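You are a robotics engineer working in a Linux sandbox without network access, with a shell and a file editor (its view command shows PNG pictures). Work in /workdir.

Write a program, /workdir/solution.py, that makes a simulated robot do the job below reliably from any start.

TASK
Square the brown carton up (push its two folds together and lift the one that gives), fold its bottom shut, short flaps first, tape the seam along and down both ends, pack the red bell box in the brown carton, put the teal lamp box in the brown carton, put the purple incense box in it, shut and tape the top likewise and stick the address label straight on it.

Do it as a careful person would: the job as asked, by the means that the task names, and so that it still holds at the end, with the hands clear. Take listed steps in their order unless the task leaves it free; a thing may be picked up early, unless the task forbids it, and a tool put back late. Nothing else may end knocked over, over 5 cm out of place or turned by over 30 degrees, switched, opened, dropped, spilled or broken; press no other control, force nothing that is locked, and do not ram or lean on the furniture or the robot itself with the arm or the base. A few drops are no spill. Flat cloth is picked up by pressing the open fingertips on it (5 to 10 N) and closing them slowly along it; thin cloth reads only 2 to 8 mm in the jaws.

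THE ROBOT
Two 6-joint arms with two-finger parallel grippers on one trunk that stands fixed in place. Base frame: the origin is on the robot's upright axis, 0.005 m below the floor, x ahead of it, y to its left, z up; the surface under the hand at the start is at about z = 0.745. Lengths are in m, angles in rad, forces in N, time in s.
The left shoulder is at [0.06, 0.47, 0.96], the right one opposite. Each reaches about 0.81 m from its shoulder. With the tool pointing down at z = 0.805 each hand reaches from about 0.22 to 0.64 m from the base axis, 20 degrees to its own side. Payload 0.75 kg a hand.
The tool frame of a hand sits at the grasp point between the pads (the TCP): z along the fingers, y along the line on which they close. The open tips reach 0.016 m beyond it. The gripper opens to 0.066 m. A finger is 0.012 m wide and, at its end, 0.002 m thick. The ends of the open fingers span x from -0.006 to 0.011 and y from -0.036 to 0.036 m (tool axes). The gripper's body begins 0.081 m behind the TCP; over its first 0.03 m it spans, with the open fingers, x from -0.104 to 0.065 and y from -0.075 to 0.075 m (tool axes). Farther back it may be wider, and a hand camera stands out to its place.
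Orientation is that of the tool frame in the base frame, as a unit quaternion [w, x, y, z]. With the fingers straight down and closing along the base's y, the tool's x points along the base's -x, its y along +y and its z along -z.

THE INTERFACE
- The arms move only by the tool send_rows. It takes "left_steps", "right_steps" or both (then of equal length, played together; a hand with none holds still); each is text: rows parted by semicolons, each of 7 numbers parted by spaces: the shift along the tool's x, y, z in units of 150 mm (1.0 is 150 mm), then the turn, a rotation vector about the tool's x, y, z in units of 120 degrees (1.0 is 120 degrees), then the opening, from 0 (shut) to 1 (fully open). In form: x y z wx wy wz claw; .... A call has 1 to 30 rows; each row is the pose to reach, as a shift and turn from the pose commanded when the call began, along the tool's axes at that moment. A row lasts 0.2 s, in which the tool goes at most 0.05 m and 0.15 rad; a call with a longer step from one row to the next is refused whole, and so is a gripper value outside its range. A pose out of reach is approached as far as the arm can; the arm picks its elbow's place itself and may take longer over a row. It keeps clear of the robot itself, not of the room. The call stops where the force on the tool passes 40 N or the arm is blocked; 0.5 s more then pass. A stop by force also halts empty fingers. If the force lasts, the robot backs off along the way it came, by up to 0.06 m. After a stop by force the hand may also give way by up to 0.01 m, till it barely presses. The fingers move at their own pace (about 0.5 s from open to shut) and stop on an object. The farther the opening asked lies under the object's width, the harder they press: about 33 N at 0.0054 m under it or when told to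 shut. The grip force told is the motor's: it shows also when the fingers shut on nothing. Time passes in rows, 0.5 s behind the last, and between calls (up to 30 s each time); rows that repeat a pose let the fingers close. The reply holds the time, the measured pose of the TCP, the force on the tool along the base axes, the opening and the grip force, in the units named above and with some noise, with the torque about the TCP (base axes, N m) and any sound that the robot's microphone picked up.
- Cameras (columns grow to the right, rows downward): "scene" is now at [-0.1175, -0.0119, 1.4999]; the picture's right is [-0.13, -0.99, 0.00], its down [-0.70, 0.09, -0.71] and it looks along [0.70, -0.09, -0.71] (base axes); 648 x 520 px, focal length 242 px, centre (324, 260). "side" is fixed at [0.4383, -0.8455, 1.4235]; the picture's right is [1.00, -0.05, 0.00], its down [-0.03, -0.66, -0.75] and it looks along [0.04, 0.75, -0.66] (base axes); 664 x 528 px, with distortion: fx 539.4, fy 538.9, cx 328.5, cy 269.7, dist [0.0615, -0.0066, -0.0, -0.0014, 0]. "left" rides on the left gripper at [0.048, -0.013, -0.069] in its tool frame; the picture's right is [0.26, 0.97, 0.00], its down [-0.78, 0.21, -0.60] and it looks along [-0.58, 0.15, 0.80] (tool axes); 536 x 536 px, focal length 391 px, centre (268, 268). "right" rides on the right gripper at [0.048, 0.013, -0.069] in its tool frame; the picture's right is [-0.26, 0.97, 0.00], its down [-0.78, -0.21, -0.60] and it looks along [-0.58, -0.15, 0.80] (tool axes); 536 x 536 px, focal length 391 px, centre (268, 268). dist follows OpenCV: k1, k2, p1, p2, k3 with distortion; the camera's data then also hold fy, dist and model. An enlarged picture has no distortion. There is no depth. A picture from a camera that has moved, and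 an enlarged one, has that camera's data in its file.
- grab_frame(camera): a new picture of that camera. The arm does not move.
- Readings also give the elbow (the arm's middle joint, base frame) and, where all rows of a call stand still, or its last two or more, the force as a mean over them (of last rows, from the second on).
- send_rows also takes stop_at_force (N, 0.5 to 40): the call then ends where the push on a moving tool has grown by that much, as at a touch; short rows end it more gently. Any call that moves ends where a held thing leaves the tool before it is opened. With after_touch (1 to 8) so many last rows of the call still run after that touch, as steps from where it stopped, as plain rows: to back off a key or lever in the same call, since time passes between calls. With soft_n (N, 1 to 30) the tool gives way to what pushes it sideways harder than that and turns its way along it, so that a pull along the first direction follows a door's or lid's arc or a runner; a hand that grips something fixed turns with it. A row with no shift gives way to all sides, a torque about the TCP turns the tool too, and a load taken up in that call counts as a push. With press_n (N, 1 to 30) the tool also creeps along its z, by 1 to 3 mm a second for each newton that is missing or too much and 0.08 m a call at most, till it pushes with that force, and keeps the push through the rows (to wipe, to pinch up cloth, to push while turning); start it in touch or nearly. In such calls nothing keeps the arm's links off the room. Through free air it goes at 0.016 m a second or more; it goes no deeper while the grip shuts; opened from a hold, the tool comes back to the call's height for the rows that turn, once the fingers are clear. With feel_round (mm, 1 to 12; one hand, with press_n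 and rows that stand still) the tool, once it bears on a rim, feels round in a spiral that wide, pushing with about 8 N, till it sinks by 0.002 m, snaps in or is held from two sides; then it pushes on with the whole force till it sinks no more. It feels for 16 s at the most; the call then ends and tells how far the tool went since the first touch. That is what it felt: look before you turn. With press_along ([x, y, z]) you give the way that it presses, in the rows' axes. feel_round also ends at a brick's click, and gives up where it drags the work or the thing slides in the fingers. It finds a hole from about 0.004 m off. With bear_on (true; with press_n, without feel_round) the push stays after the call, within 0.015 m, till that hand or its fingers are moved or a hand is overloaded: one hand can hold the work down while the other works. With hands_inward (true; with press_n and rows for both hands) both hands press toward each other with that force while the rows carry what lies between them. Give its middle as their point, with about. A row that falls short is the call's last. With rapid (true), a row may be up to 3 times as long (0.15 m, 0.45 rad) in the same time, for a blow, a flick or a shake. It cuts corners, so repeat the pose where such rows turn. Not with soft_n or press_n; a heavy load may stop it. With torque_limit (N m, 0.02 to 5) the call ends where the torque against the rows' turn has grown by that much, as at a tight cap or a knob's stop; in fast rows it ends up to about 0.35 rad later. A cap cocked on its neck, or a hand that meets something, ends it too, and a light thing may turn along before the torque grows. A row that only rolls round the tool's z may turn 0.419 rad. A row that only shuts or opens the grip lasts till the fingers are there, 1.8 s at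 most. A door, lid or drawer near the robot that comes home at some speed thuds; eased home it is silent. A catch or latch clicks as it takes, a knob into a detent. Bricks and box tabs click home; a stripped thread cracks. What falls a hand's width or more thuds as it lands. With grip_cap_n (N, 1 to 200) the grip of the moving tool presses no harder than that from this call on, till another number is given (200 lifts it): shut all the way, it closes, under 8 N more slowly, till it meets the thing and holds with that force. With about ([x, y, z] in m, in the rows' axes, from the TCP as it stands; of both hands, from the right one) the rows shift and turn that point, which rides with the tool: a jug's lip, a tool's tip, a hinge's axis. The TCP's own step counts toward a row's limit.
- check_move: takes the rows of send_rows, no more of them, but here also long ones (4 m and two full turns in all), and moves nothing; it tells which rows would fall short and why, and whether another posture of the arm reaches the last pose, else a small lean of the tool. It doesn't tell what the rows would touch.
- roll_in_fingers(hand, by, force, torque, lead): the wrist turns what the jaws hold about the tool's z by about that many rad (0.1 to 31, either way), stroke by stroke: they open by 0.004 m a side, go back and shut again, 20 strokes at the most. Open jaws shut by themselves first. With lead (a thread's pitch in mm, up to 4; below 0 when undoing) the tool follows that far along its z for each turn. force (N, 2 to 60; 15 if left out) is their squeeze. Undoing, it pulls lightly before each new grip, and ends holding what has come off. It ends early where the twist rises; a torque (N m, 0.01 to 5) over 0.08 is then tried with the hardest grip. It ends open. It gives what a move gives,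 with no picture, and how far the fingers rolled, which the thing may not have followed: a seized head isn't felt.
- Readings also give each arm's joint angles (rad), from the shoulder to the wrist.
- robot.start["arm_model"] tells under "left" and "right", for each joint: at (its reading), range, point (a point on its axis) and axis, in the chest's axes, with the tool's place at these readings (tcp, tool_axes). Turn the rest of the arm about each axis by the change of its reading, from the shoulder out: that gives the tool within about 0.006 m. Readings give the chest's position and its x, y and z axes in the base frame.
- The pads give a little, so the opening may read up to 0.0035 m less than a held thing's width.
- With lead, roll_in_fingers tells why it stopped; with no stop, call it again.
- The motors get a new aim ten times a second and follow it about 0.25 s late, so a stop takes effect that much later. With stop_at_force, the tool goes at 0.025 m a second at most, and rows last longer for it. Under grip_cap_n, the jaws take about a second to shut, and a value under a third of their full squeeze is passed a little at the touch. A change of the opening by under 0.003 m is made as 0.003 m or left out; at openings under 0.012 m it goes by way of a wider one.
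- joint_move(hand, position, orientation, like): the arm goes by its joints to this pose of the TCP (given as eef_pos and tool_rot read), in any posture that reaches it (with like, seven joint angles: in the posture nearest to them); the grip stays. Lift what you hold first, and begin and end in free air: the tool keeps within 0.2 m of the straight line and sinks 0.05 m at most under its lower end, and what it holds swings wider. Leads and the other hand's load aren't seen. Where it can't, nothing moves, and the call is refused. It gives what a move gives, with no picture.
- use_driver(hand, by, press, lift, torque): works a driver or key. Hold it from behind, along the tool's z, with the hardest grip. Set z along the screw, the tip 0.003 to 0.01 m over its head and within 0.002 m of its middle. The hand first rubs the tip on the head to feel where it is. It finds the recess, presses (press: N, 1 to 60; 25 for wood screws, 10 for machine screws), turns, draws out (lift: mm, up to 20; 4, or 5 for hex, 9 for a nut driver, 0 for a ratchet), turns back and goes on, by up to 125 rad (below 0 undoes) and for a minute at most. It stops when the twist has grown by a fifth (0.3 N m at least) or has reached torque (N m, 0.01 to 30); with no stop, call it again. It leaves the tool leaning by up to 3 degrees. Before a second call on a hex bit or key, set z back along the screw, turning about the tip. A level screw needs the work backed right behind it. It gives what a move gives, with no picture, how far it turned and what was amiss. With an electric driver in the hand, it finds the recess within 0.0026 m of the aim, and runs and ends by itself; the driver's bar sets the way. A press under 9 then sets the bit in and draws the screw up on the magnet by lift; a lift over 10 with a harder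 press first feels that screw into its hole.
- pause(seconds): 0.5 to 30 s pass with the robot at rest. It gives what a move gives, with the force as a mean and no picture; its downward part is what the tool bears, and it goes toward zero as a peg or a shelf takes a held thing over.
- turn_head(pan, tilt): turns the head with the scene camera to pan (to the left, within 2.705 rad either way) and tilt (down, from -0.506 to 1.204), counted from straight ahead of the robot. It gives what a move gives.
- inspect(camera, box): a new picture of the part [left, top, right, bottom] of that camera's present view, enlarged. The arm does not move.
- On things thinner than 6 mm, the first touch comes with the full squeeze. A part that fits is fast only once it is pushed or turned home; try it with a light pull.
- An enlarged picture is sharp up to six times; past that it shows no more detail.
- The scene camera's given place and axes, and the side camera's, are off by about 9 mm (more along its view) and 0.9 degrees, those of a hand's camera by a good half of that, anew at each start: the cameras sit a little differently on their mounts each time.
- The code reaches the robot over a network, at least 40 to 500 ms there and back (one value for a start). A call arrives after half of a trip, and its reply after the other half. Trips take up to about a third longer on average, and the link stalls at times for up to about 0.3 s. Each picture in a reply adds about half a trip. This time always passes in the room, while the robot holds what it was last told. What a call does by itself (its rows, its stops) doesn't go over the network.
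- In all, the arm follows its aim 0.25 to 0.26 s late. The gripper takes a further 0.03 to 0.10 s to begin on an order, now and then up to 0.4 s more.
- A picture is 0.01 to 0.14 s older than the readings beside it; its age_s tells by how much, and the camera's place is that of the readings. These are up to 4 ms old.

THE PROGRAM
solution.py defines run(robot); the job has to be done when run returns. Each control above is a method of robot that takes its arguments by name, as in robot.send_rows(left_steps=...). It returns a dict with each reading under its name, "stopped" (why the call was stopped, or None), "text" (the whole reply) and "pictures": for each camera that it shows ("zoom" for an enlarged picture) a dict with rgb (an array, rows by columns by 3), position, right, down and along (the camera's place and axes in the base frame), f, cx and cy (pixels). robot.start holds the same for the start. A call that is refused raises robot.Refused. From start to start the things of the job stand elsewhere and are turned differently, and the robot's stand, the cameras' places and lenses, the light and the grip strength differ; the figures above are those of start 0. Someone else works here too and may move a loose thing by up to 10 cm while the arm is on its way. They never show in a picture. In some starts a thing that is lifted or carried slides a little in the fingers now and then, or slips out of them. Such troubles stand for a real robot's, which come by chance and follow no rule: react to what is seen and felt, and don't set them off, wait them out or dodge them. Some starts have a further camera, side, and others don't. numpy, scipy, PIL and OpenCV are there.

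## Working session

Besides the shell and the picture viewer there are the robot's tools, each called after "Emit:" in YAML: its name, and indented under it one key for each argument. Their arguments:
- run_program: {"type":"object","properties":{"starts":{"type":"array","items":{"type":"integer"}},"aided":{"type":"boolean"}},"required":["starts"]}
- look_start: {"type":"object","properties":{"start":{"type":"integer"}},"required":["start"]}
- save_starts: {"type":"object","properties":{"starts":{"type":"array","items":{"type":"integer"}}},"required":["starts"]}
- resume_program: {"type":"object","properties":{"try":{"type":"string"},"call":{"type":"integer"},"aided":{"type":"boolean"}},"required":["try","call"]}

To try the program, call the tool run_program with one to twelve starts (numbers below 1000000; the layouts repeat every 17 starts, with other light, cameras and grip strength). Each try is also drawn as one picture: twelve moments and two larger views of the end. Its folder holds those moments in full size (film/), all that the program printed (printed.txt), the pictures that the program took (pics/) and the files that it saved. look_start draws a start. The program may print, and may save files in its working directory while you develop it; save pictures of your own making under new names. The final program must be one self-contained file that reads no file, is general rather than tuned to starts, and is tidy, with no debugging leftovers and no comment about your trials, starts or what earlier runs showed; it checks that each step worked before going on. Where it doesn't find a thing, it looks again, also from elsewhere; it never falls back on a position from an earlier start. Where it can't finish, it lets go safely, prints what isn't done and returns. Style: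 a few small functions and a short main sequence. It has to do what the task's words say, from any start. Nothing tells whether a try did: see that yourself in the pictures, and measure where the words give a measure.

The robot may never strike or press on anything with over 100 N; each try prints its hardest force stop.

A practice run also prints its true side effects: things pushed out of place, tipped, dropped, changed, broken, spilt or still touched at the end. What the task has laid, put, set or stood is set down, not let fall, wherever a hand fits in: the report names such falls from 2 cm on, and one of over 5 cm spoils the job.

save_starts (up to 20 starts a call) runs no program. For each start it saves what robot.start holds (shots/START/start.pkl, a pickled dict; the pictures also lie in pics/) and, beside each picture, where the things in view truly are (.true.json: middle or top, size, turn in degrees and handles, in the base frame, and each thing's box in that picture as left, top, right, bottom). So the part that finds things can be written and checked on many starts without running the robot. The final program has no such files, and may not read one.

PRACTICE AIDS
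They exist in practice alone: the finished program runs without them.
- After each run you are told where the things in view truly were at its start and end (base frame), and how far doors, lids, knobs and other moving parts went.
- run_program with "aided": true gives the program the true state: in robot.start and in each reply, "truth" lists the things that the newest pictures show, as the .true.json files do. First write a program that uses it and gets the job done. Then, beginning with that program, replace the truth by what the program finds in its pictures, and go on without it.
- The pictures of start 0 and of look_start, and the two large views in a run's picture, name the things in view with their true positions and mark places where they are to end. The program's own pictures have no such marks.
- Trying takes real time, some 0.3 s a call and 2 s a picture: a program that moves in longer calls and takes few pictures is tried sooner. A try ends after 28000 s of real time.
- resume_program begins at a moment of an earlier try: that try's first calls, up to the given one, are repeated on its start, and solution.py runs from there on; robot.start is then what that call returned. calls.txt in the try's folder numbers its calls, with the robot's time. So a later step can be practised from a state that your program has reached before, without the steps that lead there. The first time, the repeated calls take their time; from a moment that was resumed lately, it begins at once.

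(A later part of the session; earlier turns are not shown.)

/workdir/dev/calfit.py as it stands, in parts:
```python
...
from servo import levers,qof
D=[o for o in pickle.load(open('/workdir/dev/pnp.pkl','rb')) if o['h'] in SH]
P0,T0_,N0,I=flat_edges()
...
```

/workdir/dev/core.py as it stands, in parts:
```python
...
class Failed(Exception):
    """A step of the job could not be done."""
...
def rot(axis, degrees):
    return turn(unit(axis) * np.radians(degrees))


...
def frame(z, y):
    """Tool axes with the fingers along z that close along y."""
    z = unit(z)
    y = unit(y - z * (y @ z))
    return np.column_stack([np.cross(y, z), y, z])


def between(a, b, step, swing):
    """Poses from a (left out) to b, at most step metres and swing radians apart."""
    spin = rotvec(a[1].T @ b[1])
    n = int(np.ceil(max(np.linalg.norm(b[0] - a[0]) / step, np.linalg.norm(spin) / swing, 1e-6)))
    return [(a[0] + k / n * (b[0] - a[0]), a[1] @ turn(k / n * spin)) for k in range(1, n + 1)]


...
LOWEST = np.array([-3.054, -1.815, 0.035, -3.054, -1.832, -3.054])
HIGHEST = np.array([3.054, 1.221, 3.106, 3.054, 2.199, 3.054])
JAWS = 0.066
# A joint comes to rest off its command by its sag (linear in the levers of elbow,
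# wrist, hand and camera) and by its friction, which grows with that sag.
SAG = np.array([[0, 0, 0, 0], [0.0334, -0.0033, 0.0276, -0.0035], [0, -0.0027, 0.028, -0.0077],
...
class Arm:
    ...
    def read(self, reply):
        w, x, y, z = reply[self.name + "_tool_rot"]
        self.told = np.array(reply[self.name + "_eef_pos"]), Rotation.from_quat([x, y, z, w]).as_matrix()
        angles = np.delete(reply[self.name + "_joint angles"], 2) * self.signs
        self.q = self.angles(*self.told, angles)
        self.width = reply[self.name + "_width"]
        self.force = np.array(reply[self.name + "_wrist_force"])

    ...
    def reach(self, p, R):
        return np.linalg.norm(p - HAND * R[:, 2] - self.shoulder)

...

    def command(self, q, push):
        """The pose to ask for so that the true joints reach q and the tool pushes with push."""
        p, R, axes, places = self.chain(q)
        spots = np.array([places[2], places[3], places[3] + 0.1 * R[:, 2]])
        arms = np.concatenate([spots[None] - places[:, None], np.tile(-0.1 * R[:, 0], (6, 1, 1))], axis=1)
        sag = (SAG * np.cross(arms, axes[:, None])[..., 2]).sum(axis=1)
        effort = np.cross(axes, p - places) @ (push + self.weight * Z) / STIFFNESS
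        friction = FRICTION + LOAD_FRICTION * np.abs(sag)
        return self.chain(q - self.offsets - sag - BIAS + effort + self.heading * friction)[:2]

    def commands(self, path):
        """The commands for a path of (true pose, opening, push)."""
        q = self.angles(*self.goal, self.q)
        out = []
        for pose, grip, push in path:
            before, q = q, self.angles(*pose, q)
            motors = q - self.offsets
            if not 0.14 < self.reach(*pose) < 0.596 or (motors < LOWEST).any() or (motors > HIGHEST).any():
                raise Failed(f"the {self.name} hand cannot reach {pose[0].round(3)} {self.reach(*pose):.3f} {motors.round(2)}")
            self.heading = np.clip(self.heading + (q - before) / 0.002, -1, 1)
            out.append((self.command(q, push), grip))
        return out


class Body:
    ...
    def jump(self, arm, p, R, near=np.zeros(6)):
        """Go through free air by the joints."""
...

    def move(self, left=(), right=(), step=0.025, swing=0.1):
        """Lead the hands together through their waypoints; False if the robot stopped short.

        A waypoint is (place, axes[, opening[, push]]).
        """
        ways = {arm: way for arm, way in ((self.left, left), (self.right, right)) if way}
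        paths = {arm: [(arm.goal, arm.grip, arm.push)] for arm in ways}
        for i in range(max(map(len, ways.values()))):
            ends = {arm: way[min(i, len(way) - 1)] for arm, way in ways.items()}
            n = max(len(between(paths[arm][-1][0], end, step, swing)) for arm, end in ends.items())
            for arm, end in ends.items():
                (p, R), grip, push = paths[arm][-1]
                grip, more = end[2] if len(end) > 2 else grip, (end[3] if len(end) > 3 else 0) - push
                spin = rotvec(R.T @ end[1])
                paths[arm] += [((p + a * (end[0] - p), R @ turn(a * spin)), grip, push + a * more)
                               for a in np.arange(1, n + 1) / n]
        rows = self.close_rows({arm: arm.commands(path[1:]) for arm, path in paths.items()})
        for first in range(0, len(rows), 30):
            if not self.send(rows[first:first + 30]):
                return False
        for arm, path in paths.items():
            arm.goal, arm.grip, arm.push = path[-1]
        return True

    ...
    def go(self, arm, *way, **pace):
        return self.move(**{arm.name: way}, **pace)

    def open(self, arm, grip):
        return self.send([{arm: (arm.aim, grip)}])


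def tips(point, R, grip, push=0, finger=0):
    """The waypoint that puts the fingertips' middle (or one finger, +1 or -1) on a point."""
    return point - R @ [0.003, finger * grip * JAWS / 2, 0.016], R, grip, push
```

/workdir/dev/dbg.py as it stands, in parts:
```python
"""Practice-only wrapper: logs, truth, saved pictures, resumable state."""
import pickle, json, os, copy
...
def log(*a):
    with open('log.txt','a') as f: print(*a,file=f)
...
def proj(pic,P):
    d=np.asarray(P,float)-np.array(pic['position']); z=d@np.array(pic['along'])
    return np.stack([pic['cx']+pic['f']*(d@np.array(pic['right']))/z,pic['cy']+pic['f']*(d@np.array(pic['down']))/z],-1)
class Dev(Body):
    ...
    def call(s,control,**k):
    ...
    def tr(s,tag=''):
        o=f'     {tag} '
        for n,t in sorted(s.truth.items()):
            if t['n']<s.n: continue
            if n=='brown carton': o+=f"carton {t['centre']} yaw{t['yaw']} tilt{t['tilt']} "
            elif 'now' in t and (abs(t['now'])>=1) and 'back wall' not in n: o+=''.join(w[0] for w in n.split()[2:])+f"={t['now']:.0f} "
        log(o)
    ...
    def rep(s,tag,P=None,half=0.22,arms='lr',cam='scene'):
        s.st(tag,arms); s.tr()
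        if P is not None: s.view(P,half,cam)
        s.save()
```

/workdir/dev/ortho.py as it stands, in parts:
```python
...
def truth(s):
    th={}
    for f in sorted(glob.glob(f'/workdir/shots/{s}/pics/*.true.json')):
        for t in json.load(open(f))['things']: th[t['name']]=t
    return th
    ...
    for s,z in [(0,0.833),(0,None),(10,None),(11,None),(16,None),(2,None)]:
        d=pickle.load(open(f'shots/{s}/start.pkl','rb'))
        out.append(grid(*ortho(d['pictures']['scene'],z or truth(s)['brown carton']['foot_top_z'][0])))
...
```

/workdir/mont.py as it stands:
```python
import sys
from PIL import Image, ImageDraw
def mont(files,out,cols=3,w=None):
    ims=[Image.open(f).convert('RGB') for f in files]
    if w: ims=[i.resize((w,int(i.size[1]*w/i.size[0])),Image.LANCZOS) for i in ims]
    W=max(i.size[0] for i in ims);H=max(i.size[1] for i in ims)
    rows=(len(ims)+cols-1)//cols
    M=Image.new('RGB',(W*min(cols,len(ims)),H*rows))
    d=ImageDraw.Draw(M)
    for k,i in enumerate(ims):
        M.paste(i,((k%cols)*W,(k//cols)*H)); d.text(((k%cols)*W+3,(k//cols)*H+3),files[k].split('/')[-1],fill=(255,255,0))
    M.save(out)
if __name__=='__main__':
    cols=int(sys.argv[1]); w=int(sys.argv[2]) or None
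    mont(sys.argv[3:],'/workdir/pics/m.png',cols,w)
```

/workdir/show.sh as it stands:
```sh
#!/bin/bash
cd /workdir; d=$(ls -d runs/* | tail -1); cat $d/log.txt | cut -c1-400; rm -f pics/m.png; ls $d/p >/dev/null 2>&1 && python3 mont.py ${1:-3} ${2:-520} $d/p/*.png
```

Emit:
resume_program:
  try: "033_start0"
  call: 94
  aided: true

```text
start 0: the program ran to its end; ended at 210 s after 11 calls; force stops 3, the hardest at 40 N; side effects: carton back bottom is still touched; carton front bottom is still touched; picture: runs/034_start0/film.png
truly, at the start (base frame, m): brown carton middle [0.411, -0.132, 0.747], turned -82.0 degrees; red bell box middle [0.431, 0.189, 0.794], turned -82.0 degrees; brown carton inside top [0.367, -0.138, 0.833], turned -82.0 degrees; teal lamp box middle [0.445, 0.09, 0.787], turned -82.0 degrees; purple incense box middle [0.522, 0.151, 0.775], turned -82.0 degrees; address label middle [0.3, 0.12, 0.832], turned -82.0 degrees; label feeder middle [0.325, 0.124, 0.794], turned -82.0 degrees; order board middle [0.394, 0.133, 0.751], turned -82.0 degrees; brown carton back bottom flap middle [0.342, -0.313, 0.756], turned to 0.0 degrees (shut 90.0, open 0.0); brown carton front bottom flap middle [0.318, -0.145, 0.747], turned to 0.0 degrees (shut 90.0, open 0.0); brown carton back wall middle [0.435, -0.3, 0.756], turned to 178.0 degrees (shut 90.0, open 0.0); brown carton left bottom flap middle [0.317, -0.11, 0.753], turned to 0.0 degrees (shut 90.0, open 0.0); brown carton left wall middle [0.406, -0.097, 0.753], turned to 2.0 degrees (shut 90.0, open 0.0); brown carton right bottom flap middle [0.351, -0.348, 0.75], turned to -0.0 degrees (shut 90.0, open 0.0); brown carton right wall middle [0.44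, -0.335, 0.75], turned to 2.0 degrees (shut 90.0, open 0.0); brown carton left top flap middle [0.495, -0.085, 0.753], turned to 0.0 degrees (shut 90.0, open 0.0)
truly, at the end (base frame, m): brown carton middle [0.269, -0.15, 0.881], turned -90.0 degrees; red bell box middle [0.431, 0.189, 0.794], turned -82.0 degrees; brown carton inside top [0.356, -0.15, 0.926], turned -90.0 degrees; teal lamp box middle [0.445, 0.09, 0.787], turned -82.0 degrees; purple incense box middle [0.522, 0.152, 0.775], turned -82.0 degrees; address label middle [0.3, 0.12, 0.832], turned -82.0 degrees; brown carton front bottom flap middle [0.273, -0.15, 0.975], turned to 5.1 degrees (shut 90.0, open 0.0); brown carton back bottom flap middle [0.438, -0.15, 0.975], turned to 5.9 degrees (shut 90.0, open 0.0); brown carton left bottom flap middle [0.356, -0.068, 0.944], turned to 68.8 degrees (shut 90.0, open 0.0); brown carton right bottom flap middle [0.356, -0.233, 0.946], turned to 65.2 degrees (shut 90.0, open 0.0); brown carton back wall middle [0.443, -0.15, 0.881], turned to 89.9 degrees (shut 90.0, open 0.0); brown carton left wall middle [0.356, -0.028, 0.881], turned to 90.1 degrees (shut 90.0, open 0.0); brown carton right wall middle [0.356, -0.272, 0.881], turned to 90.1 degrees (shut 90.0, open 0.0); brown carton front top flap middle [0.269, -0.15, 0.787], turned to 0.4 degrees (shut 90.0, open 0.0); brown carton back top flap middle [0.442, -0.15, 0.787], turned to 1.0 degrees (shut 90.0, open 0.0); brown carton left top flap middle [0.356, -0.029, 0.791], turned to 1.4 degrees (shut 90.0, open 0.0)
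truly, parts that move: brown carton back bottom flap turns from 90 (shut) to 0 (open) degrees: 0 at the start, -1.5 to 6.1 on the way, 5.9 at the end; brown carton front bottom flap turns from 90 (shut) to 0 (open) degrees: 0 at the start, -1.5 to 5.4 on the way, 5.1 at the end; brown carton back wall turns from 90 (shut) to 0 (open) degrees: 178 at the start, 89.9 to 178 on the way, 89.9 at the end; brown carton left bottom flap turns from 90 (shut) to 0 (open) degrees: 0 at the start, 0 to 116.4 on the way, 68.8 at the end; brown carton left wall turns from 90 (shut) to 0 (open) degrees: 2 at the start, 2 to 90.1 on the way, 90.1 at the end; brown carton right bottom flap turns from 90 (shut) to 0 (open) degrees: -0 at the start, -0 to 109.9 on the way, 65.2 at the end; brown carton right wall turns from 90 (shut) to 0 (open) degrees: 2 at the start, 2 to 90.1 on the way, 90.1 at the end; brown carton left top flap turns from 90 (shut) to 0 (open) degrees: 0 at the start, 0 to 1.4 on the way, 1.4 at the end
```

```bash
cd /workdir; ./show.sh 3 450
```

```text
[96] ready | l [ 0.236 -0.118  1.012] e[-2  2 -1] a0.4 F[ 1 -3  5] w0.0 r0.51 | r [ 0.493 -0.138  1.021] e[-2  0  8] a1.0 F[3 1 5] w0.0 r0.53
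      carton [0.283, -0.138, 0.881] yaw-83.0 tilt90 bbf=-2 fbf=-2 lbf=69 ltf=1 lw=88 rbf=65 rw=88 
[98] (5, 0.068) | l [ 0.27  -0.119  1.014] e[-4 -3  1] a0.4 F[-7 16 -2] w0.0 r0.52 | r [ 0.46  -0.142  1.016] e[1 0 2] a0.7 F[13  6  0] w0.0 r0.50
      carton [0.277, -0.137, 0.881] yaw-86.0 tilt90 bbf=4 fbf=4 lbf=69 ltf=1 lw=89 rbf=65 rw=89 
[99] (15, 0.068) | l [ 0.27  -0.121  1.014] e[-15  -6   2] a1.6 F[-14  18  -1] w0.0 r0.52 | r [ 0.453 -0.147  1.017] e[ 6 -4  4] a1.5 F[23  7  2] w0.0 r0.49
      carton [0.275, -0.14, 0.881] yaw-88.0 tilt90 bbf=6 fbf=5 ftf=1 lbf=69 ltf=1 lw=90 rbf=65 rw=90 
[100] (30, 0.066) | l [ 0.265 -0.124  1.014] e[-35 -11   9] a3.3 F[-21  21   4] w0.0 r0.52 | r [ 0.447 -0.156  1.017] e[ 16 -10  12] a3.7 F[32  2  8] w0.0 r0.47
      carton [0.27, -0.143, 0.881] yaw-90.0 tilt90 bbf=6 fbf=5 ftf=4 lbf=69 ltf=1 lw=90 rbf=65 rw=90 
[102] send_rows: stopped in row 5 (right hand): the force on the tool passed its limit at 40 N (the readings are from after the stop); the commanded pose is now the measured one []
[102] (50, 0.064) | l [ 0.26  -0.13   1.014] e[0 0 0] a0.0 F[-2  2 -1] w0.0 r0.52 | r [ 0.448 -0.165  1.021] e[0 0 0] a0.0 F[-7 -4 -2] w9.6 r0.46
      carton [0.266, -0.148, 0.881] yaw-91.0 tilt90 bbf=6 btf=-2 fbf=5 ftf=5 lbf=69 ltf=1 lw=90 rbf=65 rw=90 
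[103] send_rows: stopped in row 12 (right hand): the force on the tool passed its limit at 40 N (the readings are from after the stop); the commanded pose is now the measured one []
[103] (70, 0.062) | l [ 0.263 -0.13   1.013] e[0 0 0] a0.0 F[-3  8 -3] w0.0 r0.52 | r [ 0.445 -0.163  1.022] e[0 0 0] a0.0 F[0 1 1] w0.0 r0.45
      carton [0.268, -0.149, 0.881] yaw-90.0 tilt90 bbf=6 fbf=5 ftf=1 lbf=69 ltf=1 lw=90 rbf=65 rw=90 
[104] send_rows: stopped in row 12 (right hand): the force on the tool passed its limit at 40 N (the readings are from after the stop); the commanded pose is now the measured one []
[104] (90, 0.06, 2) | l [ 0.264 -0.132  1.012] e[0 0 0] a0.0 F[-4  8 -3] w0.0 r0.52 | r [ 0.446 -0.163  1.023] e[0 0 0] a0.0 F[-1  1  1] w0.0 r0.44
      carton [0.269, -0.15, 0.881] yaw-90.0 tilt90 bbf=6 btf=1 fbf=5 lbf=69 ltf=1 lw=90 rbf=65 rw=90 
```

View /workdir/pics/m.png

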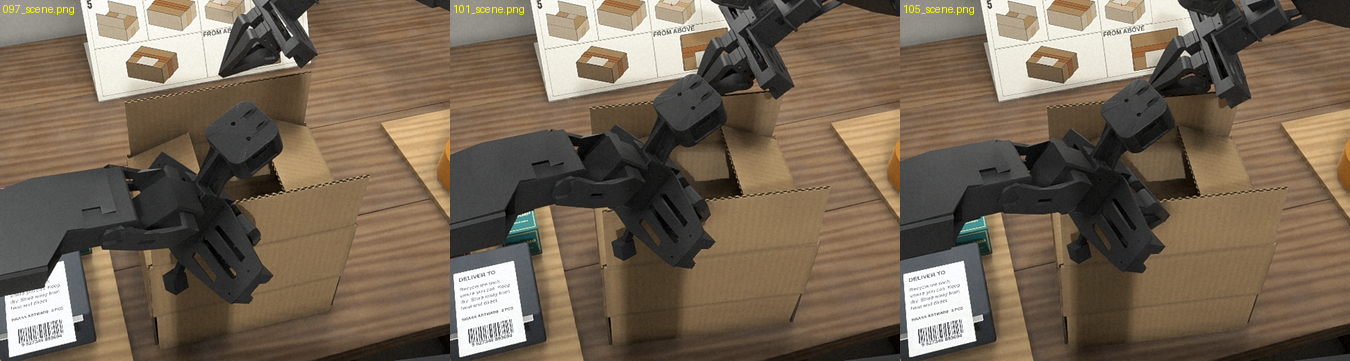

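```bash
cd /workdir
cat > solution.py <<'E'
import sys; sys.path.insert(0,'/workdir/dev')
from dbg import *
def run(robot):
    b=Dev(robot,('033_start0',94)); l,r=b.left,b.right
    V=np.array([0.38,-0.13,0.93])
    u=rot(Z,-83.3)@X; v=np.cross(Z,u); C=np.array([0.370,-0.131,0.928])
    P=lambda a,c,h: C+a*u+c*v+h*Z
    RL=rot(v,48)@frame(u,v); RS=rot(u,20)@frame(-Z,-u)
    b.move(left=[tips(P(-.08,-.04,.06),RL,0),tips(P(-.078,-.04,-.008),RL,0)],right=[(r.goal[0]+0.06*Z,r.goal[1]),tips(P(.085,.035,.09),RS,0.8,finger=1)],step=0.012)
    b.go(r,tips(P(.085,.035,0),RS,0.8,finger=1),tips(P(.085,.035,-.035),RS,0.8,finger=1),step=0.008); b.rep('in',V)
    for g,t in ((0.36,0.5),(0.36,10),(0.36,30),(0.2,10)):
        b.go(r,*[tips(P(.1245,.035,-.035),RS,x,finger=-1) for x in np.linspace(0.6,g,4)],step=0.004); b.rep('shut')
        b.call('pause',seconds=t)
        b.go(r,tips(P(.09,.035,-.035),RS,0.7,finger=1),tips(P(.09,.035,.04),RS,0.7,finger=1),step=0.008); b.tr('free')
    b.rep('end',V)
E
```

```text
(no output)
```

Emit:
resume_program:
  try: "033_start0"
  call: 94
  aided: true

```text
start 0: the program ran to its end; ended at 286 s after 16 calls; force stops 0; side effects: carton left bottom is still touched; carton front bottom is still touched; picture: runs/035_start0/film.png
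truly, at the start (base frame, m): brown carton middle [0.411, -0.132, 0.747], turned -82.0 degrees; red bell box middle [0.431, 0.189, 0.794], turned -82.0 degrees; brown carton inside top [0.367, -0.138, 0.833], turned -82.0 degrees; teal lamp box middle [0.445, 0.09, 0.787], turned -82.0 degrees; purple incense box middle [0.522, 0.151, 0.775], turned -82.0 degrees; address label middle [0.3, 0.12, 0.832], turned -82.0 degrees; label feeder middle [0.325, 0.124, 0.794], turned -82.0 degrees; order board middle [0.394, 0.133, 0.751], turned -82.0 degrees; brown carton back bottom flap middle [0.342, -0.313, 0.756], turned to 0.0 degrees (shut 90.0, open 0.0); brown carton front bottom flap middle [0.318, -0.145, 0.747], turned to 0.0 degrees (shut 90.0, open 0.0); brown carton back wall middle [0.435, -0.3, 0.756], turned to 178.0 degrees (shut 90.0, open 0.0); brown carton left bottom flap middle [0.317, -0.11, 0.753], turned to 0.0 degrees (shut 90.0, open 0.0); brown carton left wall middle [0.406, -0.097, 0.753], turned to 2.0 degrees (shut 90.0, open 0.0); brown carton right bottom flap middle [0.351, -0.348, 0.75], turned to -0.0 degrees (shut 90.0, open 0.0); brown carton right wall middle [0.44, -0.335, 0.75], turned to 2.0 degrees (shut 90.0, open 0.0); brown carton left top flap middle [0.495, -0.085, 0.753], turned to 0.0 degrees (shut 90.0, open 0.0)
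truly, at the end (base frame, m): brown carton middle [0.28, -0.136, 0.881], turned -85.0 degrees; red bell box middle [0.431, 0.189, 0.794], turned -82.0 degrees; brown carton inside top [0.367, -0.128, 0.926], turned -85.0 degrees; teal lamp box middle [0.445, 0.09, 0.787], turned -82.0 degrees; purple incense box middle [0.522, 0.152, 0.775], turned -82.0 degrees; address label middle [0.3, 0.12, 0.832], turned -82.0 degrees; brown carton left bottom flap middle [0.36, -0.049, 0.917], turned to 105.0 degrees (shut 90.0, open 0.0); brown carton left wall middle [0.356, -0.008, 0.881], turned to 89.4 degrees (shut 90.0, open 0.0); brown carton right bottom flap middle [0.374, -0.208, 0.924], turned to 95.9 degrees (shut 90.0, open 0.0); brown carton front bottom flap middle [0.28, -0.136, 0.975], turned to -0.5 degrees (shut 90.0, open 0.0); brown carton right wall middle [0.378, -0.25, 0.881], turned to 89.4 degrees (shut 90.0, open 0.0); brown carton back bottom flap middle [0.455, -0.122, 0.975], turned to -1.4 degrees (shut 90.0, open 0.0); brown carton left top flap middle [0.356, -0.009, 0.791], turned to 1.3 degrees (shut 90.0, open 0.0); brown carton back wall middle [0.453, -0.122, 0.881], turned to 90.6 degrees (shut 90.0, open 0.0); brown carton front top flap middle [0.281, -0.136, 0.787], turned to 1.5 degrees (shut 90.0, open 0.0); brown carton right top flap middle [0.378, -0.25, 0.791], turned to -0.0 degrees (shut 90.0, open 0.0)
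truly, parts that move: brown carton back bottom flap turns from 90 (shut) to 0 (open) degrees: 0 at the start, -1.5 to 0 on the way, -1.4 at the end; brown carton front bottom flap turns from 90 (shut) to 0 (open) degrees: 0 at the start, -1.5 to 0 on the way, -0.5 at the end; brown carton back wall turns from 90 (shut) to 0 (open) degrees: 178 at the start, 89.2 to 178 on the way, 90.6 at the end; brown carton left bottom flap turns from 90 (shut) to 0 (open) degrees: 0 at the start, 0 to 105.7 on the way, 105 at the end; brown carton left wall turns from 90 (shut) to 0 (open) degrees: 2 at the start, 2 to 90.8 on the way, 89.4 at the end; brown carton right bottom flap turns from 90 (shut) to 0 (open) degrees: -0 at the start, -0 to 157.2 on the way, 95.9 at the end; brown carton right wall turns from 90 (shut) to 0 (open) degrees: 2 at the start, 2 to 90.8 on the way, 89.4 at the end; brown carton left top flap turns from 90 (shut) to 0 (open) degrees: 0 at the start, 0 to 1.4 on the way, 1.3 at the end
```

```bash
cd /workdir; ./show.sh 3 450
```

```text
[96] in | l [ 0.32  -0.052  0.938] e[ 0 -2  4] a0.7 F[ 2 -3  7] w0.0 r0.47 | r [ 0.416 -0.235  0.913] e[1 2 4] a0.7 F[2 3 8] w53.3 r0.39
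      carton [0.284, -0.137, 0.881] yaw-83.0 tilt90 bbf=-2 btf=1 fbf=-1 lbf=105 ltf=1 lw=88 rbf=132 rw=88 
[98] send_rows: stopped in row 5 (right hand): the held thing left the tool; the commanded pose is now the measured one []
[98] shut | l [ 0.32  -0.052  0.937] e[ 0 -2  3] a0.6 F[-4  4  0] w0.0 r0.47 | r [ 0.415 -0.236  0.912] e[0 0 0] a0.0 F[4 3 2] w22.9 r0.39
      carton [0.283, -0.136, 0.881] yaw-84.0 tilt90 bbf=-1 btf=1 fbf=-1 lbf=105 ltf=1 lw=89 rbf=151 rw=89 
     free carton [0.284, -0.136, 0.881] yaw-85.0 tilt90 bbf=-1 fbf=-1 lbf=106 ltf=1 lw=88 rbf=96 rw=88 
[101] send_rows: stopped in row 22 (right hand): the held thing left the tool; the commanded pose is now the measured one []
[101] shut | l [ 0.32  -0.052  0.937] e[ 0 -2  3] a0.8 F[0 1 1] w0.0 r0.47 | r [ 0.416 -0.236  0.92 ] e[0 0 0] a0.0 F[3 2 2] w22.6 r0.39
      carton [0.283, -0.136, 0.881] yaw-84.0 tilt90 bbf=-1 fbf=-1 lbf=105 ltf=1 lw=90 rbf=144 rw=90 
     free carton [0.283, -0.136, 0.881] yaw-85.0 tilt90 bbf=-1 fbf=-1 lbf=106 ltf=1 lw=88 rbf=105 rw=88 
[104] send_rows: stopped in row 22 (right hand): the held thing left the tool; the commanded pose is now the measured one []
[104] shut | l [ 0.32  -0.052  0.937] e[ 0 -2  3] a0.8 F[-3  4  0] w0.0 r0.47 | r [ 0.417 -0.233  0.923] e[0 0 0] a0.0 F[2 3 3] w24.4 r0.39
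      carton [0.283, -0.136, 0.881] yaw-84.0 tilt90 bbf=-1 fbf=-1 lbf=105 ltf=1 lw=91 rbf=140 rw=91 
     free carton [0.281, -0.136, 0.881] yaw-85.0 tilt90 bbf=-1 ftf=2 lbf=106 ltf=1 lw=88 rbf=104 rw=88 
[107] shut | l [ 0.32  -0.052  0.937] e[ 0 -2  4] a0.8 F[-3  3 -1] w0.0 r0.47 | r [ 0.416 -0.24   0.922] e[ 1  4 13] a1.7 F[ 9 12  2] w13.7 r0.39
      carton [0.281, -0.136, 0.881] yaw-85.0 tilt90 bbf=-1 ftf=1 lbf=105 ltf=1 lw=90 rbf=157 rw=90 
     free carton [0.28, -0.136, 0.881] yaw-85.0 tilt90 bbf=-1 ftf=2 lbf=105 ltf=1 lw=89 rbf=96 rw=89 
[109] end | l [ 0.32  -0.052  0.938] e[ 0 -2  4] a0.8 F[-3  6  0] w0.0 r0.47 | r [ 0.415 -0.238  0.993] e[0 2 8] a1.1 F[ 0 -1 -7] w45.9 r0.42
      carton [0.28, -0.136, 0.881] yaw-85.0 tilt90 bbf=-1 ftf=2 lbf=105 ltf=1 lw=89 rbf=96 rw=89 
```

View /workdir/pics/m.png

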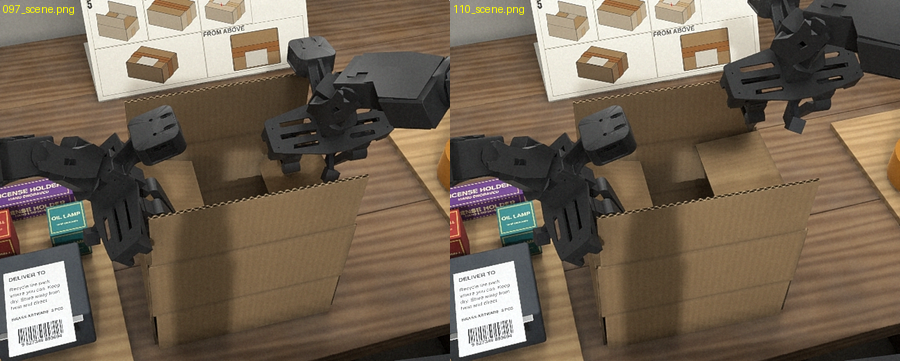

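```bash
cd /workdir
cat > solution.py <<'E'
import sys; sys.path.insert(0,'/workdir/dev')
from dbg import *
def run(robot):
    b=Dev(robot,('035_start0',109)); l,r=b.left,b.right
    V=np.array([0.38,-0.13,0.93])
    def pose():
        t=b.truth['brown carton inside']; u=rot(Z,t['yaw'])@X; return np.r_[t['top'][:2],0.932],u,np.cross(Z,u)
    for arm,s in ((r,1),(l,-1)):
        C,u,v=pose(); e,m=s*u,s*v
        R=rot(np.cross(Z,-e),15)@frame(-e,np.cross(Z,-e)); H=C+0.0867*m
        def way(a,d,g):
            Q=rot(np.cross(m,Z),a); return tips(H+d*e+Q@(0.062*Z),Q@R,g)
        b.go(arm,(arm.goal[0]+0.05*Z+0.07*e,arm.goal[1]),way(0,0.15,0.5),way(0,0.09,0.5),step=0.015); b.open(arm,0); b.rep('pinch',V,arms=arm.name[0])
        b.go(arm,*[way(a,0.09,0) for a in range(10,81,10)],step=0.006); b.rep('roll',V,arms=arm.name[0])
        b.call('pause',seconds=8)
        b.open(arm,0.15); b.go(arm,way(70,0.09,0.15),way(60,0.15,0.15),step=0.01); b.rep('free',V,arms=arm.name[0])
E
```

```text
(no output)
```

Emit:
resume_program:
  try: "035_start0"
  call: 109
  aided: true

```text
start 0: the program crashed; ended at 294 s after 3 calls; force stops 0; side effects: carton left bottom is still touched; carton back bottom is still touched; carton front bottom is still touched; picture: runs/036_start0/film.png
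truly, at the start (base frame, m): brown carton middle [0.411, -0.132, 0.747], turned -82.0 degrees; red bell box middle [0.431, 0.189, 0.794], turned -82.0 degrees; brown carton inside top [0.367, -0.138, 0.833], turned -82.0 degrees; teal lamp box middle [0.445, 0.09, 0.787], turned -82.0 degrees; purple incense box middle [0.522, 0.151, 0.775], turned -82.0 degrees; address label middle [0.3, 0.12, 0.832], turned -82.0 degrees; label feeder middle [0.325, 0.124, 0.794], turned -82.0 degrees; order board middle [0.394, 0.133, 0.751], turned -82.0 degrees; brown carton back bottom flap middle [0.342, -0.313, 0.756], turned to 0.0 degrees (shut 90.0, open 0.0); brown carton front bottom flap middle [0.318, -0.145, 0.747], turned to 0.0 degrees (shut 90.0, open 0.0); brown carton back wall middle [0.435, -0.3, 0.756], turned to 178.0 degrees (shut 90.0, open 0.0); brown carton left bottom flap middle [0.317, -0.11, 0.753], turned to 0.0 degrees (shut 90.0, open 0.0); brown carton left wall middle [0.406, -0.097, 0.753], turned to 2.0 degrees (shut 90.0, open 0.0); brown carton right bottom flap middle [0.351, -0.348, 0.75], turned to -0.0 degrees (shut 90.0, open 0.0); brown carton right wall middle [0.44, -0.335, 0.75], turned to 2.0 degrees (shut 90.0, open 0.0); brown carton left top flap middle [0.495, -0.085, 0.753], turned to 0.0 degrees (shut 90.0, open 0.0)
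truly, at the end (base frame, m): brown carton middle [0.281, -0.136, 0.881], turned -84.0 degrees; red bell box middle [0.431, 0.189, 0.794], turned -82.0 degrees; brown carton inside top [0.368, -0.128, 0.926], turned -84.0 degrees; teal lamp box middle [0.445, 0.09, 0.787], turned -82.0 degrees; purple incense box middle [0.522, 0.152, 0.775], turned -82.0 degrees; address label middle [0.3, 0.12, 0.832], turned -82.0 degrees; brown carton left bottom flap middle [0.36, -0.049, 0.917], turned to 105.0 degrees (shut 90.0, open 0.0); brown carton left wall middle [0.356, -0.008, 0.881], turned to 89.0 degrees (shut 90.0, open 0.0); brown carton front bottom flap middle [0.281, -0.136, 0.975], turned to -0.5 degrees (shut 90.0, open 0.0); brown carton back bottom flap middle [0.454, -0.122, 0.975], turned to 0.4 degrees (shut 90.0, open 0.0); brown carton right bottom flap middle [0.376, -0.207, 0.924], turned to 95.9 degrees (shut 90.0, open 0.0); brown carton left top flap middle [0.356, -0.009, 0.791], turned to 1.3 degrees (shut 90.0, open 0.0); brown carton right wall middle [0.38, -0.25, 0.881], turned to 89.0 degrees (shut 90.0, open 0.0); brown carton back wall middle [0.455, -0.122, 0.881], turned to 91.0 degrees (shut 90.0, open 0.0); brown carton front top flap middle [0.282, -0.136, 0.787], turned to 1.3 degrees (shut 90.0, open 0.0); brown carton back top flap middle [0.454, -0.122, 0.788], turned to 0.5 degrees (shut 90.0, open 0.0)
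truly, parts that move: brown carton back bottom flap turns from 90 (shut) to 0 (open) degrees: 0 at the start, -1.5 to 0.4 on the way, 0.4 at the end; brown carton front bottom flap turns from 90 (shut) to 0 (open) degrees: 0 at the start, -1.5 to 0 on the way, -0.5 at the end; brown carton back wall turns from 90 (shut) to 0 (open) degrees: 178 at the start, 89.2 to 178 on the way, 91 at the end; brown carton left bottom flap turns from 90 (shut) to 0 (open) degrees: 0 at the start, 0 to 105.7 on the way, 105 at the end; brown carton left wall turns from 90 (shut) to 0 (open) degrees: 2 at the start, 2 to 90.8 on the way, 89 at the end; brown carton right bottom flap turns from 90 (shut) to 0 (open) degrees: -0 at the start, -0 to 157.2 on the way, 95.9 at the end; brown carton right wall turns from 90 (shut) to 0 (open) degrees: 2 at the start, 2 to 90.8 on the way, 89 at the end; brown carton left top flap turns from 90 (shut) to 0 (open) degrees: 0 at the start, 0 to 1.4 on the way, 1.3 at the end
Traceback (most recent call last):
  File "solution.py", line 14, in run
    b.go(arm,*[way(a,0.09,0) for a in range(10,81,10)],step=0.006); b.rep('roll',V,arms=arm.name[0])
    ~~~~^^^^^^^^^^^^^^^^^^^^^^^^^^^^^^^^^^^^^^^^^^^^^^^^^^^^^^^^^^
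  File "/workdir/dev/core.py", line 226, in go
    return self.move(**{arm.name: way}, **pace)
           ~~~~~~~~~^^^^^^^^^^^^^^^^^^^^^^^^^^^
  File "/workdir/dev/core.py", line 189, in move
    rows = self.close_rows({arm: arm.commands(path[1:]) for arm, path in paths.items()})
                                 ~~~~~~~~~~~~^^^^^^^^^^
  File "/workdir/dev/core.py", line 141, in commands
    raise Failed(f"the {self.name} hand cannot reach {pose[0].round(3)} {self.reach(*pose):.3f} {motors.round(2)}")
core.Failed: the right hand cannot reach [ 0.415 -0.229  0.982] 0.345 [ 0.16  0.25  2.13  1.54  1.25 -3.12]
```

```bash
cd /workdir; ./show.sh 3 400
```

```text
[111] pinch | r [ 0.461 -0.223  1.013] e[-1  1 12] a1.2 F[-9 -2  0] w2.6 r0.43
      carton [0.281, -0.136, 0.881] yaw-84.0 tilt90 ftf=1 lbf=105 ltf=1 lw=89 rbf=96 rw=89 
```

View /workdir/pics/m.png

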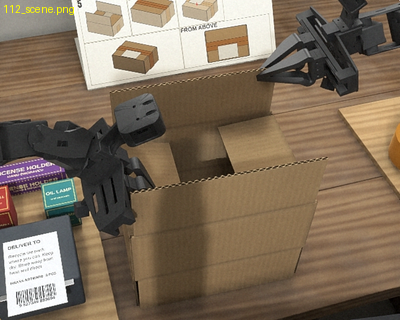

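```bash
cd /workdir; python3 - <<'E'
s=open('dev/core.py').read()
s=s.replace('''    def command(self, q, push):''','''    def strain(self, way, near):
        """How ill the waypoints suit the arm from a wrist posture on (inf: out of reach), and its first angles."""
        poses = [way[0][:2]] + [pose for a, b in zip(way, way[1:]) for pose in between(a, b, 0.03, 0.15)]
        angles = [self.angles(*poses[0], near)]
        for pose in poses:
            angles.append(self.angles(*pose, angles[-1]))
        motors = np.array(angles) - self.offsets
        room = min((motors - LOWEST).min(), (HIGHEST - motors).min())
        if room < 0.05 or not all(NEAREST < self.reach(*pose) < FARTHEST for pose in poses):
            return np.inf, angles[0]
        return np.abs(angles[0] - self.q)[3:].max() + 10 * max(0, 0.2 - room), angles[0]

    def posture(self, way):
        """The least strain of the waypoints in either wrist posture, and the angles to begin with."""
        q = self.angles(*way[0][:2], self.q)
        flipped = q * [1, 1, 1, 1, -1, 1] - np.pi * np.sign(q) * [0, 0, 0, 1, 0, 1]
        return min(self.strain(way, q), self.strain(way, flipped), key=lambda found: found[0])

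    def command(self, q, push):''')
s=s.replace("if not 0.14 < self.reach(*pose) < 0.596 or","if not NEAREST < self.reach(*pose) < FARTHEST or")
s=s.replace("JAWS = 0.066\n","JAWS = 0.066\nNEAREST, FARTHEST = 0.14, 0.596\n")
s=s.replace('''    def move(self, left=()''','''    def begin(self, arm, way):
        """Go to the first waypoint, in a posture from which the arm can follow the others."""
        strain, q = arm.posture(way)
        if strain == np.inf:
            raise Failed(f"the {arm.name} hand cannot reach its work")
        self.jump(arm, *way[0][:2], q)

    def move(self, left=()''')
s+='''

def raised(waypoint, height):
    return (waypoint[0] + height * Z, *waypoint[1:3])
'''
open('dev/core.py','w').write(s)
E
cat > solution.py <<'E'
import sys; sys.path.insert(0,'/workdir/dev')
from dbg import *
def run(robot):
    b=Dev(robot,('035_start0',109)); l,r=b.left,b.right
    V=np.array([0.38,-0.13,0.93])
    def pose():
        t=b.truth['brown carton inside']; u=rot(Z,t['yaw'])@X; return np.r_[t['top'][:2],0.932],u,np.cross(Z,u)
    for arm,s in ((r,1),(l,-1)):
        C,u,v=pose(); e,m=s*u,s*v
        R=rot(np.cross(Z,-e),15)@frame(-e,np.cross(Z,-e)); H=C+0.0867*m
        def way(a,d,g):
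            Q=rot(np.cross(m,Z),a); return tips(H+d*e+Q@(0.062*Z),Q@R,g)
        A=[raised(way(0,0.17,0.5),0.1),way(0,0.15,0.5),way(0,0.09,0.5)]; B=[way(a,0.09,0) for a in range(10,81,10)]
        b.go(arm,(arm.goal[0]+0.08*Z+0.1*e,arm.goal[1])); b.begin(arm,A+B); log(arm.q)
        b.go(arm,*A,step=0.015); b.open(arm,0); b.rep('pinch',arms=arm.name[0])
        b.go(arm,*B,step=0.006); b.rep('roll',V,arms=arm.name[0])
        b.call('pause',seconds=8)
        b.open(arm,0.15); b.go(arm,way(70,0.09,0.15),way(60,0.15,0.15),step=0.01); b.rep('free',V,arms=arm.name[0])
E
```

```text
(no output)
```

Emit:
resume_program:
  try: "035_start0"
  call: 109
  aided: true

```text
start 0: the program ran to its end; ended at 342 s after 20 calls; force stops 0; side effects: carton front bottom is still touched; picture: runs/037_start0/film.png
truly, at the start (base frame, m): brown carton middle [0.411, -0.132, 0.747], turned -82.0 degrees; red bell box middle [0.431, 0.189, 0.794], turned -82.0 degrees; brown carton inside top [0.367, -0.138, 0.833], turned -82.0 degrees; teal lamp box middle [0.445, 0.09, 0.787], turned -82.0 degrees; purple incense box middle [0.522, 0.151, 0.775], turned -82.0 degrees; address label middle [0.3, 0.12, 0.832], turned -82.0 degrees; label feeder middle [0.325, 0.124, 0.794], turned -82.0 degrees; order board middle [0.394, 0.133, 0.751], turned -82.0 degrees; brown carton back bottom flap middle [0.342, -0.313, 0.756], turned to 0.0 degrees (shut 90.0, open 0.0); brown carton front bottom flap middle [0.318, -0.145, 0.747], turned to 0.0 degrees (shut 90.0, open 0.0); brown carton back wall middle [0.435, -0.3, 0.756], turned to 178.0 degrees (shut 90.0, open 0.0); brown carton left bottom flap middle [0.317, -0.11, 0.753], turned to 0.0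 degrees (shut 90.0, open 0.0); brown carton left wall middle [0.406, -0.097, 0.753], turned to 2.0 degrees (shut 90.0, open 0.0); brown carton right bottom flap middle [0.351, -0.348, 0.75], turned to -0.0 degrees (shut 90.0, open 0.0); brown carton right wall middle [0.44, -0.335, 0.75], turned to 2.0 degrees (shut 90.0, open 0.0); brown carton left top flap middle [0.495, -0.085, 0.753], turned to 0.0 degrees (shut 90.0, open 0.0)
truly, at the end (base frame, m): brown carton middle [0.265, -0.088, 0.893], turned -98.0 degrees; red bell box middle [0.431, 0.189, 0.794], turned -82.0 degrees; teal lamp box middle [0.445, 0.09, 0.787], turned -82.0 degrees; purple incense box middle [0.522, 0.152, 0.775], turned -82.0 degrees; address label middle [0.3, 0.12, 0.832], turned -82.0 degrees; brown carton left bottom flap middle [0.362, -0.02, 0.932], turned to 88.4 degrees (shut 90.0, open 0.0); brown carton left wall middle [0.368, 0.018, 0.88], turned to 88.6 degrees (shut 90.0, open 0.0); brown carton right wall middle [0.335, -0.222, 0.906], turned to 88.6 degrees (shut 90.0, open 0.0); brown carton front bottom flap middle [0.3, -0.085, 0.97], turned to 50.6 degrees (shut 90.0, open 0.0); brown carton right bottom flap middle [0.342, -0.176, 0.943], turned to 95.7 degrees (shut 90.0, open 0.0); brown carton back bottom flap middle [0.412, -0.104, 0.977], turned to 38.0 degrees (shut 90.0, open 0.0); brown carton right top flap middle [0.333, -0.232, 0.816], turned to -0.0 degrees (shut 90.0, open 0.0); brown carton left top flap middle [0.366, 0.007, 0.791], turned to 2.1 degrees (shut 90.0, open 0.0); brown carton back wall middle [0.437, -0.116, 0.893], turned to 91.4 degrees (shut 90.0, open 0.0); label feeder middle [0.325, 0.124, 0.794], turned -82.0 degrees; brown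 carton front top flap middle [0.264, -0.098, 0.8], turned to 0.7 degrees (shut 90.0, open 0.0)
truly, parts that move: brown carton back bottom flap turns from 90 (shut) to 0 (open) degrees: 0 at the start, -1.4 to 76.7 on the way, 38 at the end; brown carton front bottom flap turns from 90 (shut) to 0 (open) degrees: 0 at the start, -0.5 to 78 on the way, 50.6 at the end; brown carton back wall turns from 90 (shut) to 0 (open) degrees: 178 at the start, 90.2 to 178 on the way, 91.4 at the end; brown carton left bottom flap turns from 90 (shut) to 0 (open) degrees: 0 at the start, 0 to 105.8 on the way, 88.4 at the end; brown carton left wall turns from 90 (shut) to 0 (open) degrees: 2 at the start, 2 to 89.8 on the way, 88.6 at the end; brown carton right bottom flap turns from 90 (shut) to 0 (open) degrees: -0 at the start, -0 to 95.9 on the way, 95.7 at the end; brown carton right wall turns from 90 (shut) to 0 (open) degrees: 2 at the start, 2 to 89.8 on the way, 88.6 at the end; brown carton left top flap turns from 90 (shut) to 0 (open) degrees: 0 at the start, 0 to 2.1 on the way, 2.1 at the end
```

```bash
cd /workdir; ./show.sh 4 400
```

```text
[-0.0353  0.277   1.5853 -1.9265 -1.6567  1.2785]
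[113] pinch | r [ 0.463 -0.225  1.   ] e[ 0 -1 -1] a0.5 F[6 0 0] w2.6 r0.43
      carton [0.281, -0.136, 0.881] yaw-85.0 tilt90 ftf=1 lbf=105 ltf=1 lw=89 rbf=96 rw=89 
[114] roll | r [ 0.395 -0.23   0.948] e[0 1 4] a1.4 F[ 2  1 10] w2.6 r0.30
      carton [0.28, -0.136, 0.881] yaw-85.0 tilt90 bbf=77 ftf=2 lbf=105 ltf=1 lw=90 rbf=96 rw=90 
[118] free | r [ 0.408 -0.29   0.968] e[-1  0  2] a0.3 F[-1  2 -8] w9.2 r0.32
      carton [0.279, -0.137, 0.881] yaw-86.0 tilt90 bbf=44 ftf=1 lbf=106 ltf=1 lw=88 rbf=96 rw=88 
[-0.8709 -0.0909  2.0866 -1.655   0.5979  1.952 ]
[123] pinch | l [ 0.275 -0.03   1.   ] e[ 2  2 -1] a0.5 F[-6 10  2] w2.2 r0.38
      carton [0.283, -0.136, 0.881] yaw-86.0 tilt90 bbf=43 ftf=1 lbf=84 ltf=1 lw=88 rbf=96 rw=88 
[124] roll | l [ 0.34  -0.027  0.948] e[0 0 4] a1.0 F[-9  6  7] w2.2 r0.44
      carton [0.283, -0.138, 0.882] yaw-86.0 tilt90 bbf=38 fbf=77 ftf=1 lbf=89 ltf=1 lw=89 rbf=96 rw=89 
[128] free | l [0.328 0.034 0.97 ] e[0 1 3] a0.4 F[ 8 -9 -6] w9.2 r0.39
      carton [0.274, -0.093, 0.9] yaw-92.0 tilt90 bbf=38 fbf=52 lbf=89 ltf=1 lw=88 rbf=96 rw=88 
```

View /workdir/pics/m.png

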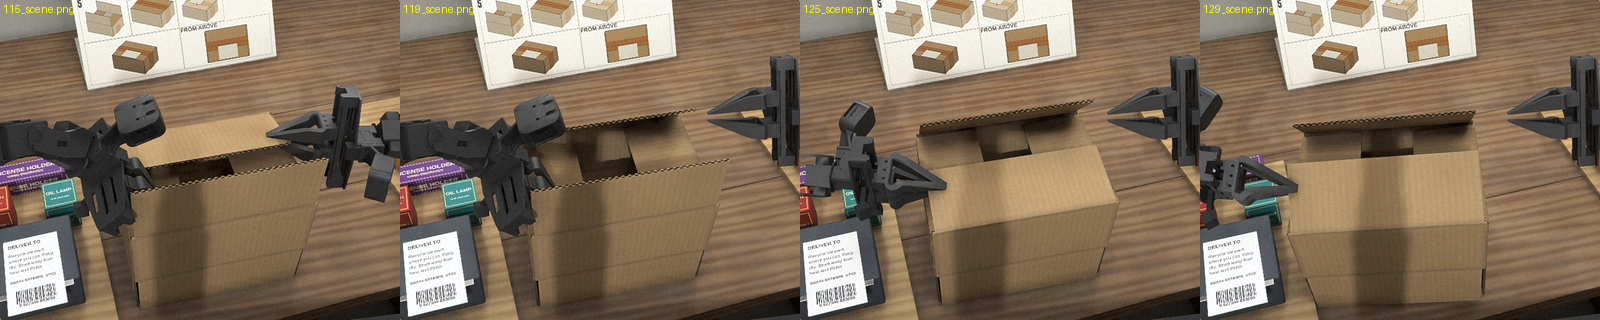

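```bash
cd /workdir
python3 - <<'E'
import json,glob,sys
sys.path.insert(0,'dev')
from dbg import *
L={}
for s in range(17):
    T={}
    for f in glob.glob(f'shots/{s}/pics/*.true.json'):
        d=json.load(open(f))
        for t in (d if isinstance(d,list) else d.get('things',d)): T[t['name']]=t
    L[s]=T
    g=lambda n:(f"{T[n]['centre'][0]:.2f},{T[n]['centre'][1]:.2f}@{T[n]['yaw']+90:.0f}" if n in T else '-')
    c=T.get('brown carton')
    print(s,'z',c and c['foot_top_z'][0],'carton',g('brown carton'),'ob',g('order board'),'gb',g('tape gun board'),'gun',g('red tape gun'),[T[n]['size'] for n in('red bell box',) if n in T], [n for n in T if 'carton' not in n and 'box' not in n and 'board' not in n and 'label' not in n and 'gun' not in n])
pickle.dump(L,open('dev/layouts.pkl','wb'))
E
```

```text
0 z 0.745 carton 0.41,-0.13@8 ob 0.39,0.13@8 gb - gun - [[0.05, 0.05, 0.075]] []
1 z 0.745 carton 0.42,-0.10@-5 ob - gb - gun - [[0.05, 0.05, 0.075]] []
2 z 0.745 carton 0.49,-0.13@5 ob 0.47,0.15@9 gb - gun - [[0.05, 0.05, 0.075]] []
3 z 0.749 carton 0.44,-0.08@7 ob - gb - gun - [[0.05, 0.05, 0.075]] []
4 z 0.737 carton 0.42,-0.13@10 ob 0.44,0.16@3 gb - gun - [[0.05, 0.05, 0.075]] []
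5 z 0.75 carton 0.41,-0.08@11 ob - gb - gun - [[0.05, 0.05, 0.075]] []
6 z 0.737 carton 0.44,-0.10@-4 ob 0.51,0.13@-7 gb - gun - [[0.05, 0.05, 0.075]] []
7 z 0.744 carton 0.40,-0.07@10 ob - gb - gun - [[0.05, 0.05, 0.075]] []
8 z 0.737 carton 0.44,-0.14@4 ob - gb - gun 0.45,-0.56@94 [[0.05, 0.05, 0.075]] []
9 z 0.738 carton 0.42,-0.10@-7 ob 0.55,0.15@-12 gb - gun - [[0.05, 0.05, 0.075]] []
10 z 0.745 carton 0.40,-0.15@21 ob 0.44,0.13@2 gb - gun - [[0.05, 0.05, 0.075]] []
11 z 0.748 carton 0.41,-0.12@-24 ob - gb 0.35,-0.54@-13 gun 0.33,-0.53@76 [[0.05, 0.05, 0.075]] []
12 z 0.732 carton 0.39,-0.22@-1 ob 0.46,0.08@-9 gb - gun - [[0.05, 0.05, 0.075]] []
13 z 0.73 carton 0.42,-0.18@-1 ob 0.41,0.09@1 gb - gun - [[0.05, 0.05, 0.075]] []
14 z 0.74 carton 0.45,-0.12@-12 ob 0.53,0.13@-12 gb - gun - [[0.05, 0.05, 0.075]] []
15 z 0.732 carton 0.47,-0.16@2 ob - gb - gun - [[0.05, 0.05, 0.075]] []
16 z 0.739 carton 0.33,-0.19@-4 ob - gb - gun 0.36,-0.65@90 [[0.05, 0.05, 0.075]] []
```

```bash
cd /workdir; cat dev/ortho.py; python3 - <<'E'
import sys; sys.path.insert(0,'dev')
from dbg import *
ims=[]
for s in range(17):
    p=pickle.load(open(f'shots/{s}/start.pkl','rb'))['pictures']['scene']
    xs=np.arange(0.95,0.12,-0.004); ys=np.arange(0.45,-0.85,-0.004)
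    P=np.stack([*np.meshgrid(xs,ys,indexing='ij'),np.full((len(xs),len(ys)),0.74)],-1)
    uv=proj(p,P).astype('f4'); im=cv2.remap(p['rgb'][...,::-1].copy(),uv[...,0],uv[...,1],1)
    for x in (0.2,0.4,0.6,0.8): im[int((0.95-x)/0.004),::3]=(0,255,0)
    for y in (0.2,0,-0.2,-0.4,-0.6): im[::3,int((0.45-y)/0.004)]=(0,255,0)
    cv2.putText(im,str(s),(3,15),0,0.55,(0,255,255),2); ims.append(im)
ims+= [ims[0]*0]*3
cv2.imwrite('pics/m.png',np.vstack([np.hstack(ims[i:i+5]) for i in range(0,20,5)]))
E
```

```text
import sys; sys.path.insert(0,'/workdir/dev')
from lib import *
import cv2, glob
def truth(s):
    th={}
    for f in sorted(glob.glob(f'/workdir/shots/{s}/pics/*.true.json')):
        for t in json.load(open(f))['things']: th[t['name']]=t
    return th
def ortho(pic,z,xr=(0.05,1.0),yr=(0.5,-0.85),res=0.0025):
    xs=np.arange(xr[1],xr[0],-res); ys=np.arange(yr[0],yr[1],-res)
    P=np.stack(np.broadcast_arrays(xs[:,None],ys[None,:],z),-1)
    uv=project(pic,P).astype(np.float32)
    im=cv2.remap(pic['rgb'],uv[...,0]-.5,uv[...,1]-.5,cv2.INTER_CUBIC)
    return im,xs,ys
def grid(im,xs,ys,step=0.1):
    res=abs(xs[1]-xs[0]); o=im.copy()
    for x in np.arange(-2,2,step):
        r=int(round((xs[0]-x)/res)); cv2.line(o,(0,r),(9999,r),(0,255,255),1); cv2.putText(im,f'{x:.2f}',(0,r),0,0.35,(255,255,0))
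        c=int(round((ys[0]-x)/res)); cv2.line(o,(c,0),(c,9999),(0,255,255),1); cv2.putText(im,f'{x:.2f}',(c,10),0,0.35,(255,255,0))
    return cv2.addWeighted(im,0.75,o,0.25,0)
def loadpic(f):
    p=json.load(open(f.replace('.png','.json'))); p['rgb']=cv2.imread(f)[...,::-1].copy(); return p
if __name__=='__main__':
    out=[]
    for s,z in [(0,0.833),(0,None),(10,None),(11,None),(16,None),(2,None)]:
        d=pickle.load(open(f'shots/{s}/start.pkl','rb'))
        out.append(grid(*ortho(d['pictures']['scene'],z or truth(s)['brown carton']['foot_top_z'][0])))
    cv2.imwrite('pics/m.png',np.vstack([np.hstack(out[:3]),np.hstack(out[3:])])[...,::-1])
```

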